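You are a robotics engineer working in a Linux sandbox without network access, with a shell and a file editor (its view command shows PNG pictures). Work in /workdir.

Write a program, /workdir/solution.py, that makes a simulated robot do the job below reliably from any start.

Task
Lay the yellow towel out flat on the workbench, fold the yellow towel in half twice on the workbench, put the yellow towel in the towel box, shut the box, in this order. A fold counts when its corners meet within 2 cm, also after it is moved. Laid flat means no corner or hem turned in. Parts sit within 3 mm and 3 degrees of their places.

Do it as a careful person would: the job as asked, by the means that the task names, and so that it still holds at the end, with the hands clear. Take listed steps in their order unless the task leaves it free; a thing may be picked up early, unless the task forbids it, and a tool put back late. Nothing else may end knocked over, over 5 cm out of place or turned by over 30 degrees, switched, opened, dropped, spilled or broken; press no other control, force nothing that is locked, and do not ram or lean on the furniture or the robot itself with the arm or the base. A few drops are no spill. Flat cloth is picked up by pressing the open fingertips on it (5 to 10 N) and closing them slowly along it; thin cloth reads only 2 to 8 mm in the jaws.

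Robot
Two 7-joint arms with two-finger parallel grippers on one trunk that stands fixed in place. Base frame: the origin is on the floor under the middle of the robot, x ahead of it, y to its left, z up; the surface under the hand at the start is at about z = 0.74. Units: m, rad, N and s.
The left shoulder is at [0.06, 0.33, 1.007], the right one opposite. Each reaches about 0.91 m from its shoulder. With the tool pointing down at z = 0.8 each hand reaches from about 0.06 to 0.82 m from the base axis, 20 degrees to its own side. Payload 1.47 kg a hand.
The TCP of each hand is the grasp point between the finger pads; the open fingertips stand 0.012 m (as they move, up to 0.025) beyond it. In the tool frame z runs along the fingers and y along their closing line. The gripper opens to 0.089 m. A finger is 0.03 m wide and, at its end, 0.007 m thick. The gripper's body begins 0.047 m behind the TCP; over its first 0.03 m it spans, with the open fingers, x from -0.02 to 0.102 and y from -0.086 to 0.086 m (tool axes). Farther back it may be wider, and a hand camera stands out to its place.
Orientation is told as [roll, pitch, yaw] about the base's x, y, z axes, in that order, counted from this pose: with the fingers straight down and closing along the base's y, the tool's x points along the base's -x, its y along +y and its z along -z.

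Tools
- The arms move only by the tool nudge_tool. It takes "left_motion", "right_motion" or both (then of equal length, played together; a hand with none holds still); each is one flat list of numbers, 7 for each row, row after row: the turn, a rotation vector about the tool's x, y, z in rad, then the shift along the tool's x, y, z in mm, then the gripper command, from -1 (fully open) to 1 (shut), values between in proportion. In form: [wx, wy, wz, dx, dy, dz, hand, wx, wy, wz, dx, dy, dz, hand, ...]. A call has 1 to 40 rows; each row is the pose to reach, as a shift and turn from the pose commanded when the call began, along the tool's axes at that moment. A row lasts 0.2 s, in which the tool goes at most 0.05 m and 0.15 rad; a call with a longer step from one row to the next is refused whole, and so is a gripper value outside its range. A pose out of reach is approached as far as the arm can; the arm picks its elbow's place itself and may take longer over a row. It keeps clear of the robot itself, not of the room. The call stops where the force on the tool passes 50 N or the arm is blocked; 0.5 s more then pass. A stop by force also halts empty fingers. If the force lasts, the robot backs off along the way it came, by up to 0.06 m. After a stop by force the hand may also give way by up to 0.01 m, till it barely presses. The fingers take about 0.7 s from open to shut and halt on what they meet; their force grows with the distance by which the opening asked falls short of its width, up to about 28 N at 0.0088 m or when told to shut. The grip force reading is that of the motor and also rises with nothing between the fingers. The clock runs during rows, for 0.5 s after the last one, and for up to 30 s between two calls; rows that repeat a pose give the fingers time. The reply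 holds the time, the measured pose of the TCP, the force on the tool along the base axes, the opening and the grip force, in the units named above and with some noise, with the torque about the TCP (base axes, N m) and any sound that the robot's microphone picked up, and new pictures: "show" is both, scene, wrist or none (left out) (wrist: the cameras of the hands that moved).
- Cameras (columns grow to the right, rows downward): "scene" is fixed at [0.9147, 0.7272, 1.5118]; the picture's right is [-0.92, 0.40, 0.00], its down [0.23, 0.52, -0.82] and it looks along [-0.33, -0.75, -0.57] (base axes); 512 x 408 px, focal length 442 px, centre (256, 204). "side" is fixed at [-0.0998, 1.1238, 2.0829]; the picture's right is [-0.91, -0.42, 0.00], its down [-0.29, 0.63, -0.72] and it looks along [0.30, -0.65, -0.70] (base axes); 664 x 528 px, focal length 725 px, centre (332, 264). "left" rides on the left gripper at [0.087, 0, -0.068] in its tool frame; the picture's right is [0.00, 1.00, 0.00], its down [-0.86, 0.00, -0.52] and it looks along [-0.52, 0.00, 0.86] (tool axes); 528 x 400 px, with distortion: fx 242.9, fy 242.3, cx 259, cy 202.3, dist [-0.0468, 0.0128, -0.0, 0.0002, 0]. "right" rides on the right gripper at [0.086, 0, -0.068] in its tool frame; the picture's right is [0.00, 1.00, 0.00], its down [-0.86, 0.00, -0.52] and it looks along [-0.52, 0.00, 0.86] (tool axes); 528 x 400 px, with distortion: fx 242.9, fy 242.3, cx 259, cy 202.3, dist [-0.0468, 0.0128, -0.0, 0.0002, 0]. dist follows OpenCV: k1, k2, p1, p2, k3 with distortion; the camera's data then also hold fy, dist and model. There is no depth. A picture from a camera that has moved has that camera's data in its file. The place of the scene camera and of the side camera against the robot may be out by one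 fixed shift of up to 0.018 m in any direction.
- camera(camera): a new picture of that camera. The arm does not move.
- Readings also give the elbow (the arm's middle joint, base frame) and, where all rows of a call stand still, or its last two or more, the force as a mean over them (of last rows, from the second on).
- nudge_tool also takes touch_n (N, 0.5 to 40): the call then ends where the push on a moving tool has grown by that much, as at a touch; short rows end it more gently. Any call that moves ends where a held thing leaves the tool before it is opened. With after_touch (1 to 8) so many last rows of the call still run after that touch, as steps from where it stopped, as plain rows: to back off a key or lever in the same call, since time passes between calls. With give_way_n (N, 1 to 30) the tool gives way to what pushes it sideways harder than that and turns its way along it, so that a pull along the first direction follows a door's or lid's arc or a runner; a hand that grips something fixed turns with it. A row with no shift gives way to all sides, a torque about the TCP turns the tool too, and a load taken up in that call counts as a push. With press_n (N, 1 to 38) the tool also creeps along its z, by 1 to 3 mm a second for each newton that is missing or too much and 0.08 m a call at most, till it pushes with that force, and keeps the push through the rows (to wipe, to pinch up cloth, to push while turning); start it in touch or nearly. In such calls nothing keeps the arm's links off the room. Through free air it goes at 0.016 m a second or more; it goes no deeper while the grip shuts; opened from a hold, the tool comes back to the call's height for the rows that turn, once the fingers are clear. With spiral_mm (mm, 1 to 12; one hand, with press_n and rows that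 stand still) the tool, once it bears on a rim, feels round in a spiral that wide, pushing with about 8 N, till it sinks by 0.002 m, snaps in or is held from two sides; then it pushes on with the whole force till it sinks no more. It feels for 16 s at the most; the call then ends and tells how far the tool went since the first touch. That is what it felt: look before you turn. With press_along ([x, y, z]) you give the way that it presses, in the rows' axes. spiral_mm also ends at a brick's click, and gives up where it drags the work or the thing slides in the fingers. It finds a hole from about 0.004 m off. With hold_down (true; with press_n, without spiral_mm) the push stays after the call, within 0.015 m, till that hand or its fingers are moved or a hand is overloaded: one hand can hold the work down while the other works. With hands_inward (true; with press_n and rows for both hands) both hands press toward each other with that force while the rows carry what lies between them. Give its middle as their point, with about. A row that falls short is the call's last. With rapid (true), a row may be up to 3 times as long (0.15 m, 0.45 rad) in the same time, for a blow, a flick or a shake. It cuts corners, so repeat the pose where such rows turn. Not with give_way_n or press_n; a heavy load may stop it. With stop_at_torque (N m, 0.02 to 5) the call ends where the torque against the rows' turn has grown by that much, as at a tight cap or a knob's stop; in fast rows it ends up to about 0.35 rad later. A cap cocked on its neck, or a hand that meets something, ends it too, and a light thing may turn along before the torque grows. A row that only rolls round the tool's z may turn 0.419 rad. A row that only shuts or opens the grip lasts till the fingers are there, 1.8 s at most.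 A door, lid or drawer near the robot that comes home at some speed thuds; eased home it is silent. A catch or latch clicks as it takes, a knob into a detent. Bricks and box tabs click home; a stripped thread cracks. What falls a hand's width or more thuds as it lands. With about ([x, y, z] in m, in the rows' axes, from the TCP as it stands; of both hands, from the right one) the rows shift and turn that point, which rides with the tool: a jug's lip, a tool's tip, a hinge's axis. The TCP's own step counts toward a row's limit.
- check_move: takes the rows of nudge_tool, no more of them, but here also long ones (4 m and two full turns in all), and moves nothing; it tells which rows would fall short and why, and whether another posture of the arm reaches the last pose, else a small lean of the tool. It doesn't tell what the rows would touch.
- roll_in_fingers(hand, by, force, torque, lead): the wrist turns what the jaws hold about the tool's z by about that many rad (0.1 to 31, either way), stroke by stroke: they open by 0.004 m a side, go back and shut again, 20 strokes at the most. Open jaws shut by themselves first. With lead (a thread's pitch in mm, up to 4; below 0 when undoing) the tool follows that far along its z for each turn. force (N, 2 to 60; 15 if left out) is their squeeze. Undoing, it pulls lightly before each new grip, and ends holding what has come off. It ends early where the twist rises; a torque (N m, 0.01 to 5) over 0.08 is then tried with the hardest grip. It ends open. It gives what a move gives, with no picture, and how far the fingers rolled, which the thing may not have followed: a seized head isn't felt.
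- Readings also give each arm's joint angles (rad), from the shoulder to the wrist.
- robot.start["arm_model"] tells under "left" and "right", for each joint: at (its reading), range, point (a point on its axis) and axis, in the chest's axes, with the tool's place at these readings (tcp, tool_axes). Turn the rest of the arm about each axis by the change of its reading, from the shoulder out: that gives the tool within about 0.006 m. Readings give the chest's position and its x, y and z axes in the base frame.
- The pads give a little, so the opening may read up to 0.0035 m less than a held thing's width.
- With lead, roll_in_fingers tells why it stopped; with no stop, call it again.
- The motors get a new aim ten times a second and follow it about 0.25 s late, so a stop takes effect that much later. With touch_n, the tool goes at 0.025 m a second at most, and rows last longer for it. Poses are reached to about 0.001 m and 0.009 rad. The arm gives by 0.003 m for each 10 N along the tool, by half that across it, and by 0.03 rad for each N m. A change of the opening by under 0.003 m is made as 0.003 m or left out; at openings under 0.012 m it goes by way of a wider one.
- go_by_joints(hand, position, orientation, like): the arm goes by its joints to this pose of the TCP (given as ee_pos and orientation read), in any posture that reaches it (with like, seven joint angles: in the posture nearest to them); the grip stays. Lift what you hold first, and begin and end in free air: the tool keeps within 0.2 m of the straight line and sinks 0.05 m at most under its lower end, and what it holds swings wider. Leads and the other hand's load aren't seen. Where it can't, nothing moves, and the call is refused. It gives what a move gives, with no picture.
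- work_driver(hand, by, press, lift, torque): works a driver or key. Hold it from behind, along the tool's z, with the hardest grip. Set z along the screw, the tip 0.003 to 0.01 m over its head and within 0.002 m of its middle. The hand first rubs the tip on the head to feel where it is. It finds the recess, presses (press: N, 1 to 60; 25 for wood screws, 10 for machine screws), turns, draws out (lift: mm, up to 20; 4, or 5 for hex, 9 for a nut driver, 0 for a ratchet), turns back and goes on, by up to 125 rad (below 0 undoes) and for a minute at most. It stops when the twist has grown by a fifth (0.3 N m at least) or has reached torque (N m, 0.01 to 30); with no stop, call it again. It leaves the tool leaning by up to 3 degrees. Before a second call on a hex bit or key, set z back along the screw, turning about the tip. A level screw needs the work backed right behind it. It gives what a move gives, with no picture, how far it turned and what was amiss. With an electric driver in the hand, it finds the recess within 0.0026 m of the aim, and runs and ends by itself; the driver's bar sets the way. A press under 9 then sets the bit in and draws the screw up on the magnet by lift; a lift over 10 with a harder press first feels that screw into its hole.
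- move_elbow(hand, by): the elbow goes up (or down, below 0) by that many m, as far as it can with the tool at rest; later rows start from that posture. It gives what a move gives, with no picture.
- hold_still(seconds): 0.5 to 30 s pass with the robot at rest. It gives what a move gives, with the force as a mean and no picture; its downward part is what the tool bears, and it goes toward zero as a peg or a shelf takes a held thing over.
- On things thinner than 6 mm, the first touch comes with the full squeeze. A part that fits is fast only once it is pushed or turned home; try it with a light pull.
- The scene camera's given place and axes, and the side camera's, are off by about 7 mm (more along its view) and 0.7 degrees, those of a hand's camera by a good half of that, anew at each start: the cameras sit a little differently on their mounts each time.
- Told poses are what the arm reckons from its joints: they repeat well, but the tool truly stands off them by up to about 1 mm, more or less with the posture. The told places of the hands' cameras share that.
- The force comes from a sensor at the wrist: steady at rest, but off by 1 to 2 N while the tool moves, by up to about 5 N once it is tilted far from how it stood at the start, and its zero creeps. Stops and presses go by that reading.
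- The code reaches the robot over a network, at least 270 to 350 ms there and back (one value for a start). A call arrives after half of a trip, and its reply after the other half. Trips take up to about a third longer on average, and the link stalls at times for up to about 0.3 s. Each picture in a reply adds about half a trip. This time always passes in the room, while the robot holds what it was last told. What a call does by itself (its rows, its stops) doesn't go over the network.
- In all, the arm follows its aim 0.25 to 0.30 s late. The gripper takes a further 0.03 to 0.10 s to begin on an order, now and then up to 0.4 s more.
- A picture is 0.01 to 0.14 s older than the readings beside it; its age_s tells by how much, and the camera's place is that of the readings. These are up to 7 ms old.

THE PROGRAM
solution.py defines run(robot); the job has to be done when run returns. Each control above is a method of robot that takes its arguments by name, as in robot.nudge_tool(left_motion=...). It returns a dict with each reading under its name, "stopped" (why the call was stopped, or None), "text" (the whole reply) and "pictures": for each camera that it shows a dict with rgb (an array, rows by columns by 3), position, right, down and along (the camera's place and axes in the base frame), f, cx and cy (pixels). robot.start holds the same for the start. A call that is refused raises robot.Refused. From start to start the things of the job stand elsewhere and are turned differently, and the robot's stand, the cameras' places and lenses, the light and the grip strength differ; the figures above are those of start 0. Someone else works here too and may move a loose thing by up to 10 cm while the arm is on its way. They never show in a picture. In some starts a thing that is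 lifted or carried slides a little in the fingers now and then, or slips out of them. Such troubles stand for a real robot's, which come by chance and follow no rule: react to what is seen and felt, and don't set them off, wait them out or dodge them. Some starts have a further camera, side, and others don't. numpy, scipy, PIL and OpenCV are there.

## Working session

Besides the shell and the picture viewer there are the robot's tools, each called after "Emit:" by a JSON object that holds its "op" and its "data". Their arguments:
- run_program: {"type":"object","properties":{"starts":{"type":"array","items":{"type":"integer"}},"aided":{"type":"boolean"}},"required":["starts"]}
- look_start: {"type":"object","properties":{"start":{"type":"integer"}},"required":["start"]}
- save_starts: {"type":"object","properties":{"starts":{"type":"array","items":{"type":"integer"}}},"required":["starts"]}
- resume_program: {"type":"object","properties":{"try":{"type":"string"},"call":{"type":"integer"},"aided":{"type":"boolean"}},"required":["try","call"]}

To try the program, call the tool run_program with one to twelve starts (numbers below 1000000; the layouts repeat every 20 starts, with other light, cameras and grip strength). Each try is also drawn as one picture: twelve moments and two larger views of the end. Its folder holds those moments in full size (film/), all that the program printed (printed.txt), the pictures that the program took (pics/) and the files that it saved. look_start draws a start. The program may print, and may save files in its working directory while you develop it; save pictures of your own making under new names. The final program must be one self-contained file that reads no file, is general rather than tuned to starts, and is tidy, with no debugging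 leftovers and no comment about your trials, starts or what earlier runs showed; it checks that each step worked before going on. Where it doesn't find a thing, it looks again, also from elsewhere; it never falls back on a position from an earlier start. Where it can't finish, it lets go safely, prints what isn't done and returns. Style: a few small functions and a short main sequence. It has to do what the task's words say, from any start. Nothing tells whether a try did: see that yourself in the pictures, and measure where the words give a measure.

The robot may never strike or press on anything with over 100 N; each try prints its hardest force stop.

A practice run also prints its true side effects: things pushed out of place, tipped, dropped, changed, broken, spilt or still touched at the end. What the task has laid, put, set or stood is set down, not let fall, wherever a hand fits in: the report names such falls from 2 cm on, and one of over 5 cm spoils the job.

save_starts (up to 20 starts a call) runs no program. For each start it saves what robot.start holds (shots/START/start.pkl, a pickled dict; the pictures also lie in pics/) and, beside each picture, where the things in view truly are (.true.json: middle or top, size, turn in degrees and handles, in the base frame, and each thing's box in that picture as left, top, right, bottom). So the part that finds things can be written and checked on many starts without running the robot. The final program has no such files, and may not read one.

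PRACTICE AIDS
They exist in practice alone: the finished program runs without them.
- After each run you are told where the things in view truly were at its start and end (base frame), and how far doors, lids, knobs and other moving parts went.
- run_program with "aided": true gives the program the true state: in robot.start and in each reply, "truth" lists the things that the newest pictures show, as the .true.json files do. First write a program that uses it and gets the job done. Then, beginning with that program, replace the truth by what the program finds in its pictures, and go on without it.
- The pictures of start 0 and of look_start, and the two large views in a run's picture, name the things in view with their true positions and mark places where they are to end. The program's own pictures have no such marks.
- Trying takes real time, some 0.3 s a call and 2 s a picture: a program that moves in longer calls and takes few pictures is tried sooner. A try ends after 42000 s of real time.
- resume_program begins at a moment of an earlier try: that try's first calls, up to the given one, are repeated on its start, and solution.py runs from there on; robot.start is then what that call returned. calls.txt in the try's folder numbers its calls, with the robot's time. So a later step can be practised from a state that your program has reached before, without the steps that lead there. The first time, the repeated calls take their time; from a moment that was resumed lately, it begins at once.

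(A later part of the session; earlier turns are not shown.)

```bash
cd /workdir && cat src/f_lid.py; cat dev/mk2.sh dev/m12.py dev/m13.py dev/dbg.py; cat dev/cyc.py; ls; ls runs 2>/dev/null | tail -20
```

```text
# ---------------------------------------------------------------- the lid

def holds_lid(rig, hand):
    return rig.aim[hand][6] == 0 and abs(rig.gap(hand) - KNOB) < 0.005


def take_lid(rig, hand, place, highest=LID_TOP):
    """Feels for the plate beside the knob and grips the knob; returns the hand's pose."""
    yaw = grip_yaw(hand, place)
    rig.travel({hand: pose(place, highest + tip_length(0.06) + 0.035, yaw, 0.06)})
    if not rig.touch_down(hand, LID_TOP + tip_length(0.06) - 0.005, 3) or rig.aim[hand][2] > highest + tip_length(0.06) + 0.008:
        raise Trouble("the fingers did not come down beside the knob")
    at = pose(place, rig.aim[hand][2] + 0.002 + tip_length(KNOB) - tip_length(0.06), yaw, 0.06)
    rig.play({hand: [at, at, changed(at, gap=0)]})
    if not holds_lid(rig, hand):
        raise Trouble("the fingers missed the knob")
    return rig.aim[hand]


def set_lid_down(rig, hand, over):
    carry(rig, {hand: [changed(rig.aim[hand], z=over[2]), over]}, 0.15)
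    rig.touch_down(hand, BENCH + 0.03, 7)
    rig.set_gap([hand], 0.06)


def shift_lid(rig, site, goal):
    """The left hand sets the lid down elsewhere on the bench."""
    site.lid = find_lid(rig, "left", site.lid)
    at = take_lid(rig, "left", site.lid)
    set_lid_down(rig, "left", changed(at, xy=goal[:2], yaw=at[3] + wrapped(goal[2] - site.lid[2], np.pi), rise=0.04))
    site.lid = find_lid(rig, "left", goal)


def free_box(rig, site):
    """Lays the lid back on the bench if it has fallen on the box or against it."""
    yaw = grip_yaw("right", site.box)
    knobs = look_at(rig, "right", site.box[:2] + (0, 0.13), 1.08, yaw).knobs(RIM)
    if knobs and np.linalg.norm(knobs[0] - site.box[:2]) < 0.28:
        knobs = look_at(rig, "right", knobs[0] + 0.11 * along(yaw), 1.08, yaw).knobs(RIM) or knobs
        at = take_lid(rig, "right", vec(*knobs[0], site.box[2]), RIM + 0.025)
        site.lid = vec(site.box[0] - 0.01, site.box[1] + 0.37, site.box[2])
        set_lid_down(rig, "right", changed(at, xy=site.lid[:2], z=RIM + 0.11))


def make_room(rig, site):
    """Moves the lid aside if the towel could not be spread between it and the box."""
    if footprint(site.lid)[:, 1].min() - site.right < TOWEL[0] + 0.10:
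        goals = [vec(site.lid[0] - back, site.right + TOWEL[0] + 0.12 + BOX[0] / 2, np.pi / 2) for back in (0, 0.02, 0.04)]
        shift_lid(rig, site, min(goals, key=lambda goal: overlap(footprint(goal), site.tray)))


def lid_in_hand(rig, yaw, drop):
    """Centre, yaw, height and slopes of the held lid's top, which is expected by drop under the TCP."""
    position = rig.measured("right")[0]
    top = position[2] - drop
    patch = max(rig.look("right").patches("wood", top), key=lambda p: len(p.slopes), default=None)
    if patch is not None and holds_lid(rig, "right"):
        seen, share = fit_block(patch, vec(*position[:2], yaw), (top - PLATE, top), 0.02)
        if share > 0.85 and np.linalg.norm(seen[:2] - position[:2]) < 0.02 and abs(seen[3]) < 0.02:
            return seen + vec(0, 0, 0, top, 0, 0)
    raise Trouble("the lid does not sit as it should")


def seat_lid(rig, box, see):
    """Lines the held lid up with the box, lowers it and eases it off any rim that it rides on."""
    beside = 0.02 * along(rig.aim["right"][3] + np.pi)
    for _ in range(3):
        lid, now = see(), rig.aim["right"]
        shift, turn = box[:2] + beside - lid[:2], wrapped(box[2] - lid[2], np.pi)
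        now = changed(now, xy=rig.measured("right")[0][:2] + shift, yaw=now[3] + turn, lean=now[4:6] - lid[4:])
        if np.linalg.norm(shift) < 0.002 and max(abs(turn), *abs(lid[4:])) < 0.012:
            break
        carry(rig, {"right": [now]}, 0.08, rest=1)
    seated = changed(now, xy=now[:2] - beside, rise=RIM + PLATE - lid[3])
    for _ in range(4):
        carry(rig, {"right": [changed(seated, rise=0.011)]}, 0.08, rest=1)
        rig.move({"right": [changed(seated, rise=-0.004)]}, speed=0.025, touch_n=4)
        rig.play({"right": [rig.aim["right"]] * 4}, press_n=4)
        lid = see()
        if lid[3] + np.abs(lid[4:]) @ BOX / 2 < RIM + PLATE + 0.0035:
            return
        seated[:2] -= 0.0015 * unit(lid[4:])
    raise Trouble("the lid does not sink into the box")


def shut_box(rig, site):
    """Takes the lid by its knob and seats it on the box."""
    if np.linalg.norm(site.lid[:2] - SHOULDER["right"][:2]) > 0.67:
        shift_lid(rig, site, vec(site.box[0] - 0.03, max(site.middle + 0.05, -0.1), np.pi / 2))
        site.box = find_box(rig, site.box)
    box, site.lid = site.box, find_lid(rig, "right", site.lid)
    at = take_lid(rig, "right", site.lid)
    drop = at[2] - LID_TOP
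    bias = (lid_in_hand(rig, site.lid[2], drop) - vec(0, 0, 0, LID_TOP, 0, 0)) * vec(0, 0, 0, 1, 0, 0)
    over = pose(box[:2] + (0, 0.02), at[2] + RIM - BENCH + 0.025, grip_yaw("right", box), 0)
    turned = changed(over, xy=box[:2] + (0, 0.31), z=at[2] + 0.04)
    carry(rig, {"right": [changed(at, rise=0.04), turned, changed(over, xy=box[:2] + (0, 0.24))]}, 0.18)
    carry(rig, {"right": [over]}, 0.15, rest=1)
    seat_lid(rig, box, lambda: lid_in_hand(rig, box[2], drop) - bias)
    rig.set_gap(["right"], 0.06)
#!/bin/sh
cd /workdir; cat src/[a-y]_*.py dev/dbg.py $(for f in "$@"; do echo dev/$f.py; done) > solution.py; python3 -c "import ast;ast.parse(open('solution.py').read())"; date
_ft = find_towel
class Late(Exception): pass
def find_towel(rig, near, hand=None, layers=1):
    if layers == 1 and rig.reply['time_s'] > LATE: raise Late
    return _ft(rig, near, hand, layers)
LATE = 750
_cm = corners_meet
def corners_meet(rig, patch, opening, floor):
    """logs both probes always"""
    global all
    import builtins
    all = lambda g: builtins.all(list(g))
    try: r = _cm(rig, patch, opening, floor)
    finally: del all
    print('@  meet', r)
    return True
def run(robot):
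    global STOW_HEM
    rig = Rig(robot); site = Site(rig); rng = np.random.default_rng(int(robot.start['pictures']['scene']['rgb'].sum())); ok = False
    for k in range(6):
        if rig.reply['time_s'] > LATE - 130: break
        DEPTH[1] = rng.choice([.035, .038, .041]); STOW_HEM = rng.choice([.022, .035]); ok = False
        try:
            pack_towel(rig, site); ok = is_stowed(rig, site)
            rig.travel({'right': changed(rig.aim['right'], z=0.9, gap=WIDE)}); rig.look('right'); corners(rig, 'boxend')
        except Trouble as trouble: recover(rig, site, trouble)
        except Late: break
    if ok:
        try: shut_box(rig, site)
        except Trouble as trouble: recover(rig, site, trouble)
    rig.travel({})
def run(robot):
    rig = Rig(robot); rig.aside['right'] = -0.635; rig.mount['right'] = A(0.0014, 0.0065, 0., 0.0029, 0.0008, 0.0006); rig.ids = [2, 1, 0, 3]
    site = Site.__new__(Site); site.box = A(0.4667, -0.6347, 0.0028); site.near = 0.3
    p = next(iter(rig.look('right').patches('towel', BENCH + LAYER)))
    middle = fold_across(rig, fold_lengthwise(rig, p))
    packet = draw_near(rig, check_folded(rig, middle, TOWEL / 2, 4))
    corners_meet(rig, packet, heading(packet_scooping(packet)[1]), 0)
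    site.box = find_box(rig, site.box)
    stow(rig, site.box, check_folded(rig, packet.middle, TOWEL / 2, 4))
    print('@', is_stowed(rig, site))
    rig.travel({'right': changed(rig.aim['right'], z=0.9, gap=WIDE)}); rig.look('right'); corners(rig, 'boxend')

import time
np.set_printoptions(precision=4, suppress=True, linewidth=200)
_log = open('log.txt', 'w', buffering=1); _print = print
def print(*a, **k): _print(*a, file=_log, **k)
_Rig = Rig
class Rig(_Rig):
    def __init__(s, robot):
        s.truth = {}; s.t0 = time.time(); s.note(robot.start); s.elbow = 0
        _Rig.__init__(s, robot)
    def note(s, r):
        for t in r.get('truth') or []: s.truth[t['name']] = t
    def play(s, paths, **kw):
        try: return _Rig.play(s, paths, **kw)
        finally:
            s.elbow = min(s.elbow, s.reply['right_elbow'][1])
            extra = [l for l in s.reply['text'].split('\n') if not l.startswith(('time_s', 'left_', 'right_', 'chest')) and 'joints allow' not in l and 'as much as was asked' not in l]
            if extra: print('   !!', s.reply['time_s'], ' | '.join(extra)); s.say('after')
    def swing(s, hand, goal):
        print('   swing', hand, goal); _Rig.swing(s, hand, goal); s.say('swung', [hand])
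    def look(s, cam):
        r = s.robot.camera(camera=cam); s.note(r)
        if cam in HANDS:
            d = np.array(r[cam + '_ee_pos']) - s.reply[cam + '_ee_pos'] if cam + '_ee_pos' in r else A(0, 0, 0)
            if np.linalg.norm(d) > 0.0007: print('   settle', d)
        return View(r['pictures'][cam], s.mount.get(cam, np.zeros(6)))
    def say(s, tag, hands=HANDS):
        r = s.reply; f = lambda v, n=3: str(np.round(v, n).tolist()).replace(' ', '')
        print(f"[{tag}] t={r['time_s']} wall={time.time()-s.t0:.0f} elb={s.elbow:.2f}", *[f"| {h[0]} {f(r[h+'_ee_pos'])} w={r[h+'_grip_width']} j={f(r[h+'_joint angles'],1)}" for h in hands])
    def towel(s, cam=None):
        if cam: s.look(cam)
        t = s.truth.get('yellow towel')
        if not t: return
        C = np.array(t['own_corners'])
        print('    true', str(t['own_corners']).replace(' ', ''), 'top', t['top_z'], 'open', t['lies_open'], *([] if np.ptp(C[:, :2], axis=0).max() < 0.07 else [[round(1000 * np.linalg.norm(C[a] - C[b])) for a, b in ((0, 1), (2, 3), (1, 2), (3, 0), (0, 2), (1, 3))]]),
              *([] if np.ptp(C[:, :2], axis=0).max() >= 0.07 else ['REL', str(np.round(1000 * (C[np.argsort(C[:, 2])] - C[np.argmin(C[:, 2])])[1:]).astype(int).tolist()).replace(' ', ''), 'MAX', round(1000 * max(np.linalg.norm((a - b)[:2]) for a in C for b in C))])); return t
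A = vec; PI = np.pi
def _wrap(name, after):
    f = globals().get(name)
    if f is None: return
    def g(*a, **k):
        r = f(*a, **k); after(r, *a, **k); return r
    globals()[name] = g
def _before(name, before):
    f = globals().get(name)
    if f is None: return
    def g(*a, **k):
        before(*a, **k); return f(*a, **k)
    globals()[name] = g
_wrap('find_towel', lambda p, rig, *a: (rig.say('towel', []), print(f'    seen a={p.area/TOWEL.prod():.3f} size={p.size} mid={p.middle} clear={p.clear.mean():.2f}', *[f'({c.tip[0]:.3f},{c.tip[1]:.3f})f{c.flaw:.1f}{_which(rig, c.tip)}' for c in corners_of(p.outline)]), rig.towel()))
for _n, _t in (('find_lid', 'towel box lid'), ('find_box', 'towel box')):
    _wrap(_n, lambda p, rig, *a, _n=_n, _t=_t: print('   ', _n[5:], p, 'true', {k: v for k, v in rig.truth.get(_t, {}).items() if k in ('centre', 'top', 'yaw', 'tilt')}))
def _which(rig, xy):
    t = rig.truth.get('yellow towel')
    if not t: return ''
    d = np.linalg.norm(np.array(t['own_corners'])[:, :2] - xy, axis=1); return f'c{np.argmin(d)}@{1000*d.min():.0f}'
_before('spread', lambda rig, site, l, r: print('== spread', *[f'({c.tip[0]:.2f},{c.tip[1]:.2f})f{c.flaw:.1f} {_which(rig, c.tip)}' for c in (l, r)], f'len {np.linalg.norm(l.tip - r.tip):.3f}'))
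_before('trail', lambda rig, site, hand, xy, yaw, gap, *a: print('== trail', hand, 'heap' if gap > .05 else 'tip', np.round(xy, 2), _which(rig, xy)))
_wrap('fit_mount', lambda r, *a: print('    mount', *r))
_wrap('rectangle_of', lambda r, *a: print('    quad', str(np.round(r, 3).tolist()).replace(' ', '')))
_wrap('pinch', lambda r, rig, spots, *a: rig.say('pinched', list(spots)))
_wrap('edge_pinch', lambda r, rig, *a, **k: rig.say('edge pinched', ['right']))
_wrap('carry', lambda r, rig, ways, *a, **k: rig.say('carried' + (' taut' if r else ''), list(ways)))
_before('recover', lambda rig, *a: rig.say('RECOVER'))
for _n in ('fold_lengthwise', 'fold_across', 'stow', 'shift_lid', 'shut_box', 'free_box'): _before(_n, lambda *a, _n=_n, **k: print('==', _n))
_wrap('lid_in_hand', lambda r, rig, *a: print('    in hand', r, 'tcp', rig.measured('right')[0], 'F', rig.force('right'), {k: v for k, v in rig.truth.get('towel box lid', {}).items() if k in ('centre', 'yaw', 'tilt')}))
_wrap('is_stowed', lambda r, rig, *a: (print('== stowed', r), rig.towel()))
_wrap('make_room', lambda r, rig, site: print('    site', site.near, site.right, site.left, site.middle))

F = lambda v: str(np.round(1000 * np.array(v)).astype(int).tolist()).replace(' ', '')
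def corners(rig, tag, ident=False):
    t = rig.truth.get('yellow towel')
    if not t: return
    C = np.array(t['own_corners'])
    if ident or not hasattr(rig, 'ids'): rig.ids = [np.argmax(C[:, :2] @ w) for w in ((-1, 1), (-1, -1), (1, -1), (1, 1))]
    C = C[rig.ids]
    if tag == 'flat':
        ac = unit((C[0] + C[3] - C[1] - C[2])[:2])
        print('@flat shear', F([(C[0] - C[3])[:2] @ ac, (C[1] - C[2])[:2] @ ac]), 'z', F(C[:, 2] - .743), 'yaw', round(np.degrees(np.arctan2(*ac)), 1), 'open', t['lies_open'], 'top', F(t['top_z'] - .746)); return
    if tag.startswith('box'): C = np.column_stack([-C[:, 1], C[:, 0], C[:, 2]])
    rel = ['A2', F(C[0] - C[3])] + (['B2-B1', F(C[1] - C[2])] if np.linalg.norm(C[2] - C[3]) > 0.15 else ['B2', F(C[1] - C[3]), 'B1', F(C[2] - C[3]), 'MAX', F(max(np.linalg.norm((a - b)[:2]) for a in C for b in C))])
    print(f'@{tag:6s}', *rel, 'zA1', F(C[3, 2] - .743), 'top', F(t['top_z'] - .746), f't={rig.reply["time_s"]:.0f}')
_before('smooth_corners', lambda rig, *a: corners(rig, 'flat', True))
_before('fold_lengthwise', lambda rig, *a: corners(rig, 'flat', True))
_find = find_towel
def find_towel(rig, near, hand=None, layers=1):
    p = _find(rig, near, hand, layers)
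    if layers > 1: corners(rig, f'fold{layers // 2}'); print('@  size', F(p.size), f'fill {p.area / p.size.prod():.3f}')
    return p
_wrap('scoop', lambda r, rig, ways: print('@  jaws', F([rig.gap(h) for h in ways])))
_before('lay_down', lambda rig, ends, *a, **k: print('@  jaws end', F([rig.gap(h) for h in ends])))
_wrap('draw_near', lambda r, rig, p: r is not p and print('@draw_near'))
_wrap('bulge_at', lambda r, *a: print('    bulge', F(r)))

_wrap('find_box', lambda r, rig, *a: rig.truth.get('yellow towel') and np.linalg.norm(np.mean(rig.truth['yellow towel']['own_corners'], 0)[:2] - r[:2]) < 0.17 and corners(rig, 'box'))

def _th(r, rig, xy, outward, floor):
    t = rig.truth.get('yellow towel')
    print('@  probe', 'box' if floor else 'bench', f'{1000 * r:.1f}', *([] if not t else ['reach', F((np.array(t['own_corners'])[rig.ids][[3, 0, 1, 2], :2] - xy) @ outward)]))
_wrap('thickness_at', _th)
_before('pack_towel', lambda rig, site: print('@cycle', F([DEPTH[1], INSET['left'], INSET['right'], STOW_HEM])))
_wrap('shut_box', lambda r, rig, site: (rig.travel({}), rig.look('right'), print('@shut', {k: v for k, v in rig.truth.get('towel box lid', {}).items() if k in ('centre', 'yaw', 'tilt')}, rig.truth.get('towel box', {}).get('centre'), 't', rig.reply['time_s'])))
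import glob,re,sys
for f in sorted(glob.glob(f'/workdir/runs/{sys.argv[1]}_*/log.txt'),key=lambda f:int(re.search(r'start(\d+)',f)[1])):
    st=re.search(r'start(\d+)',f)[1]; T=open(f).read()
    for c in T.split('@cycle')[1:]:
        L=c.split('\n'); o=[st.rjust(2),L[0].strip()]; seq=''; flat=None
        for l in L[1:]:
            if l.startswith('== spread'): seq+='S'
            elif l.startswith('== trail'): seq+='H' if 'heap' in l else 'T'
            elif l.startswith('Trying'):
                w={'no cloth':'n','slipped':'s','layers':'m','reach':'r','no longer':'f','first fold':'W','left the tool':'s'}; k=[v for a,v in w.items() if a in l]; k=k[0] if k else '?'+l[14:50]
                if flat: o.append('!'+k)
                else: seq+=k
            elif l.startswith('@flat'):
                m=re.match(r'@flat shear (\S+) z (\S+)',l)
                if not flat: o.append(f'n{len(re.findall("[SHT]",seq))}'+''.join(re.findall(r'[sr]|[?]',seq))); o.append(''); flat=len(o)-1
                o[flat]=f'sh{m[1]}'
            elif l.startswith('@fold1'): m=re.match(r'@fold1 +A2 (\S+) B2-B1 (\S+)',l); o.append('F1 '+(re.sub(r',-?\d+\]',']',m[1]+m[2]) if m else '??'))
            elif l.startswith('@boxend'): o.append('END '+(re.findall(r'MAX (\d+)',l) or ['?'])[0])
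            elif l.startswith('@fold2') and any(x.startswith('F2') for x in o): o.append('~'+(re.findall(r'MAX (\d+)',l) or ['?'])[0])
            elif l.startswith(('@fold2','@box')): o.append(('F2 ' if 'fold' in l else 'BOX ')+''.join(re.sub(r',-?\d+\]',']',x) for x in re.findall(r'\[.*?\]',l))+' '+(re.findall(r'MAX (\d+)',l) or ['?'])[0])
            elif l.startswith('@  jaws'): o.append(('>' if 'end' in l else 'j')+re.search(r'\[(.*)\]',l)[1])
            elif l.startswith('@draw'): o.append('DRAW')
            elif 'probe' in l: o.append('p'+l.split()[3]+(f'({min(eval(l.split()[5]))})' if 'reach' in l else ''))
            elif l.startswith('@shut'): o.append('SHUT '+l[6:].replace("'",'').replace(' ',''))
        print(' '.join(o).replace(' >','>').replace('][','|').replace('[','').replace(']',''), '' if flat else seq)
dev
pics
runs
shots
solution.py
src
src_bak_ctx5
src_bak_ctx9
start0
v
053_start17
054_start17
055_start17
056_start17
057_start17
058_start17
059_start17
060_start17
061_start40
061_start41
061_start43
061_start45
061_start49
061_start51
061_start52
061_start53
061_start55
061_start56
061_start57
061_start58
```

```bash
cd /workdir && cat runs/061_start56/log.txt | cut -c1-260 | tail -20; tail -5 runs/061_start56/calls.txt | cut -c1-400; cat runs/061_start56/printed.txt | tail -5 | cut -c1-400
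```

```text
    box [ 0.4187 -0.5297 -0.001 ] true {'centre': [0.417, -0.535, 0.767], 'yaw': -90.0, 'tilt': 0}
    mount [-0.0032 -0.0004 -0.0035 -0.0024  0.0028  0.003 ] [ 0.4163 -0.5347  0.0014] 0.9957118353344768
   swing right [ 0.3787 -0.5597  1.08   -4.7124  0.      0.      0.089 ]
7 13.4 s nudge_tool
8 13.7 s camera
9 17.4 s nudge_tool
10 17.7 s camera
11 19.0 s nudge_tool
    self.call("go_by_joints", hand=hand, position=real[:3].tolist(), orientation=angles.tolist(), like=EASY_POSTURE)
    ~~~~~~~~~^^^^^^^^^^^^^^^^^^^^^^^^^^^^^^^^^^^^^^^^^^^^^^^^^^^^^^^^^^^^^^^^^^^^^^^^^^^^^^^^^^^^^^^^^^^^^^^^^^^^^^^
  File "solution.py", line 121, in call
    raise Trouble(str(refusal))
<run_path>.Trouble: it found no way there; nothing moved
```

```bash
cd /workdir && python3 dev/cyc.py 061 | cut -c1-260; grep -n -B6 "no cloth" runs/061_start49/log.txt | cut -c1-250 | sed -n 1,70p
```

```text
40 38,5,11,35 n4 sh-8,0 j5,6>5,6 F1 1,-4|2,11 j11>10 F2 1,-3|5,-5|4,-15 16 p13.3(1) p12.8(13) ~14 j17 
41 38,5,11,22 n3 sh-11,-1 j5,6>5,5 F1 3,-10|-3,11 j10>9 F2 2,-10|-7,6|-2,-12 19 p12.9(3) p13.3(8) ~18 j20 
43 38,5,11,35 n3 sh1,10 j8,5>4,5 F1 -1,-14|3,14 j10>8 F2 -1,-14|-4,-2|-1,-11 14 p14.0(3) p13.9(10) ~13 j14 
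45 41,5,11,35 n6 sh-7,1 j5,5>5,5 F1 -7,1|4,7 j8>7 F2 -7,2|4,7|0,-10 17 p13.0(4) p12.4(6) ~16 j16 
49 38,5,11,22 HSnSnSnSnHTTTnTnHTSSSnSnHSSS?the towel does not come to lie flat
49 38,5,11,22 n4 sh-14,-7 j7,5>6,5 F1 1,0|4,12 j9>7 F2 1,2|6,-2|0,-7 9 p12.9(12) p13.4(9) ~8 j14 
51 35,5,11,22 ?the fingers missed the knob
51 35,5,11,22 n3 sh0,11 j11,3>5,3 F1 0,-18|-17,2 !W 
51 38,5,11,22 n3 sh-10,3 j7,5>5,5 F1 -1,-2|3,12 j11>10 F2 3,-2|5,-1|1,-12 12 ~12 DRAW p13.9(8) p13.7(13) ~11 j12 
52 35,5,11,22 n9s sh9,14 j6,7>6,5 F1 -1,-9|1,2 j10>8 F2 -1,-9|-2,2|0,-16 18 p13.5(1) p14.1(15) ~17 j15 
53 41,5,11,22 s
53 41,5,11,35 n10 sh-2,0 j7,6>6,6 F1 -3,-2|20,30 !W 
53 35,5,11,22 n4 sh0,10 j6,4>3,4 F1 -11,-4|6,10 j12>9 F2 -9,-3|0,2|-3,-12 14 p13.4(1) p12.9(6) ~13 j15 
55 41,5,11,22 n11ss sh7,11 j8,7>7,7 F1 -3,-14|1,12 j8>6 F2 -1,-14|-7,-6|12,-28 30 p9.9(-9) p10.4(-5) ~29 j13 
57 41,5,11,22 n5 sh2,14 j6,6>5,5 F1 -3,-12|2,11 j13>10 F2 -3,-12|-4,-4|-2,-19 19 p10.4(-1) p13.3(12) ~16 j19 
58 38,5,11,35 n10 sh-4,3 j5,6>5,4 F1 -1,-3|24,40 !W 
58 38,5,11,22 n8 sh-4,1 j5,4>5,4 F1 2,-2|3,16 j10>8 F2 2,-2|1,-10|-5,-8 10 p13.6(5) p13.4(8) ~10 j14 
18-    seen a=0.389 size=[0.2962 0.2102] mid=[ 0.4176 -0.0839] clear=1.00 (0.535,0.038)f1.5c1@34 (0.290,-0.036)f2.9c2@118 (0.280,-0.162)f3.0c3@51 (0.323,-0.190)f5.9c3@2 (0.460,-0.185)f1.2c0@2 (0.560,-0.026)f3.3c1@53
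19-    true [[0.461,-0.186,0.746],[0.519,0.008,0.743],[0.407,-0.051,0.748],[0.322,-0.192,0.743]] top 0.801 open 0.38 [203, 165, 127, 139, 145, 281]
20-== spread (0.54,0.04)f1.5 c1@34 (0.28,-0.16)f3.0 c3@51 len 0.324
21-   swing right [ 0.52   -0.1578  1.05   -3.1416  0.      0.      0.089 ]
22-[swung] t=83.3 wall=297 elb=-0.59 | r [0.52,-0.158,1.05] w=0.0887 j=[0.4,0.0,-0.1,1.8,0.0,1.3,0.4]
23-[RECOVER] t=94.3 wall=360 elb=-0.59 | l [0.525,0.02,0.769] w=0.0068 j=[0.4,0.6,0.2,1.9,-0.2,0.7,0.2] | r [0.294,-0.149,0.776] w=0.0 j=[0.7,-0.1,-0.0,2.9,-0.0,0.4,-1.6]
24:Trying again: the fingers found no cloth
25-[towel] t=102.0 wall=387 elb=-0.59
26-    seen a=0.424 size=[0.3058 0.207 ] mid=[ 0.4396 -0.0842] clear=1.00 (0.544,0.054)f1.6c1@21 (0.291,-0.035)f1.3c2@118 (0.324,-0.190)f2.4c3@3 (0.452,-0.192)f3.4c0@1
27-    true [[0.452,-0.193,0.747],[0.545,0.033,0.743],[0.409,-0.046,0.747],[0.322,-0.192,0.743]] top 0.803 open 0.43 [244, 170, 157, 130, 153, 317]
28-== spread (0.54,0.05)f1.6 c1@21 (0.32,-0.19)f2.4 c3@3 len 0.328
29-[RECOVER] t=113.6 wall=437 elb=-0.59 | l [0.536,0.034,0.768] w=0.0059 j=[0.3,0.6,0.2,1.9,-0.2,0.7,0.3] | r [0.335,-0.171,0.779] w=0.0 j=[0.3,-0.1,0.2,2.8,0.0,0.4,1.0]
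30:Trying again: the fingers found no cloth
31-[towel] t=121.2 wall=468 elb=-0.59
32-    seen a=0.434 size=[0.3099 0.2151] mid=[ 0.4534 -0.0789] clear=1.00 (0.575,0.049)f0.9c1@1 (0.287,-0.031)f1.2c2@121 (0.328,-0.189)f1.4c3@2 (0.460,-0.191)f5.0c0@1
33-    true [[0.461,-0.192,0.747],[0.576,0.05,0.743],[0.408,-0.042,0.748],[0.328,-0.191,0.743]] top 0.797 open 0.45 [268, 169, 192, 133, 159, 346]
34-== spread (0.58,0.05)f0.9 c1@1 (0.33,-0.19)f1.4 c3@2 len 0.343
35-[RECOVER] t=132.9 wall=520 elb=-0.59 | l [0.56,0.035,0.768] w=0.0053 j=[0.3,0.6,0.2,1.8,-0.2,0.8,-0.2] | r [0.34,-0.171,0.779] w=0.0012 j=[0.3,-0.1,0.2,2.8,0.0,0.4,1.0]
36:Trying again: the fingers found no cloth
37-[towel] t=140.6 wall=551 elb=-0.59
38-    seen a=0.447 size=[0.3115 0.2168] mid=[ 0.456  -0.0792] clear=1.00 (0.577,0.051)f1.2c1@1 (0.292,-0.024)f0.9c2@123 (0.334,-0.189)f1.9c3@1 (0.472,-0.190)f4.3c0@0
39-    true [[0.472,-0.19,0.747],[0.577,0.052,0.743],[0.414,-0.037,0.747],[0.334,-0.19,0.743]] top 0.788 open 0.45 [264, 173, 186, 138, 164, 343]
40-== spread (0.58,0.05)f1.2 c1@1 (0.33,-0.19)f1.9 c3@1 len 0.341
41-[RECOVER] t=152.5 wall=597 elb=-0.59 | l [0.562,0.037,0.768] w=0.0047 j=[0.3,0.6,0.2,1.8,-0.2,0.8,-0.2] | r [0.344,-0.171,0.777] w=0.0012 j=[0.3,-0.1,0.3,2.8,0.0,0.4,1.0]
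42:Trying again: the fingers found no cloth
--
63-[carried] t=227.8 wall=955 elb=-0.59 | r [0.331,-0.296,0.783] w=0.0059 j=[-0.3,-0.3,0.5,2.9,0.3,0.5,1.1]
64-[towel] t=232.9 wall=977 elb=-0.59
65-    seen a=0.318 size=[0.2512 0.195 ] mid=[ 0.4242 -0.2338] clear=1.00 (0.462,-0.112)f0.6c3@1 (0.364,-0.128)f0.9c2@1 (0.292,-0.317)f0.8c1@41 (0.539,-0.197)f4.6c0@99
66-    true [[0.446,-0.164,0.743],[0.329,-0.299,0.748],[0.364,-0.129,0.743],[0.461,-0.113,0.743]] top 0.803 open 0.34 [179, 98, 174, 53, 89, 228]
67-== trail right tip [ 0.46 -0.13] c3@19
68-[RECOVER] t=241.9 wall=1004 elb=-0.59 | l [0.381,0.62,1.019] w=0.0887 j=[-0.3,-0.2,-0.4,2.1,-0.1,1.2,-0.7] | r [0.462,-0.132,0.769] w=0.0 j=[0.0,0.3,0.4,2.3,-0.2,0.5,0.7]
69:Trying again: the fingers found no cloth
70-[towel] t=245.8 wall=1024 elb=-0.59
71-    seen a=0.320 size=[0.2453 0.1998] mid=[ 0.4276 -0.2307] clear=1.00 (0.463,-0.112)f0.7c3@0 (0.367,-0.123)f0.8c2@2 (0.295,-0.313)f0.6c1@41 (0.541,-0.195)f5.8c0@98
72-    true [[0.448,-0.165,0.743],[0.332,-0.294,0.748],[0.366,-0.124,0.743],[0.463,-0.112,0.743]] top 0.8 open 0.34 [174, 98, 173, 55, 92, 224]
73-== trail right tip [ 0.46 -0.13] c3@20
74-[RECOVER] t=253.7 wall=1051 elb=-0.59 | l [0.381,0.62,1.019] w=0.0887 j=[-0.3,-0.2,-0.4,2.1,-0.1,1.2,-0.7] | r [0.464,-0.132,0.772] w=0.0 j=[0.1,0.3,0.4,2.3,-0.2,0.5,0.6]
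75:Trying again: the fingers found no cloth
--
107-[carried] t=370.5 wall=1719 elb=-0.59 | l [0.331,0.018,0.776] w=0.0037 j=[0.9,0.2,-0.0,2.5,-0.0,0.5,-1.5] | r [0.333,-0.336,0.78] w=0.0047 j=[0.0,-0.2,-0.1,3.0,-0.0,0.4,-2.3]
108-[towel] t=378.2 wall=1752 elb=-0.59
109-    seen a=0.526 size=[0.3767 0.2541] mid=[ 0.4103 -0.1718] clear=1.00 (0.493,-0.130)f0.8c3@1 (0.280,0.003)f3.0c2@3 (0.287,-0.346)f2.5c0@95 (0.320,-0.363)f3.7c0@102 (0.541,-0.262)f0.6c1@2
110-    true [[0.332,-0.262,0.767],[0.542,-0.263,0.746],[0.281,0.0,0.748],[0.493,-0.129,0.744]] top 0.778 open 0.53 [211, 248, 371, 210, 268, 143]
111-== spread (0.28,0.00)f3.0 c2@3 (0.54,-0.26)f0.6 c1@2 len 0.372
112-[RECOVER] t=390.3 wall=1799 elb=-0.59 | l [0.299,-0.005,0.77] w=0.0003 j=[0.8,0.2,0.2,2.5,-0.1,0.5,-1.0] | r [0.52,-0.258,0.767] w=0.004 j=[-0.2,0.4,0.3,2.3,-0.2,0.6,2.0]
113:Trying again: the fingers found no cloth
114-[towel] t=398.1 wall=1828 elb=-0.59
115-    seen a=0.541 size=[0.3817 0.2452] mid=[ 0.4192 -0.1721] clear=1.00 (0.508,-0.129)f0.8c3@1 (0.298,0.012)f2.3c2@1 (0.292,-0.340)f2.8c0@94 (0.319,-0.363)f3.0c0@105 (0.542,-0.266)f1.1c1@1
116-    true [[0.344,-0.261,0.763],[0.542,-0.265,0.751],[0.298,0.011,0.745],[0.508,-0.128,0.744]] top 0.781 open 0.55 [198, 252, 368, 212, 276, 141]
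117-== spread (0.30,0.01)f2.3 c2@1 (0.54,-0.27)f1.1 c1@1 len 0.369
118-[RECOVER] t=410.3 wall=1878 elb=-0.59 | l [0.315,-0.001,0.77] w=0.0 j=[0.8,0.2,0.1,2.4,-0.1,0.5,-1.3] | r [0.522,-0.26,0.767] w=0.0059 j=[-0.2,0.4,0.3,2.3,-0.2,0.6,2.1]
119:Trying again: the fingers found no cloth
```

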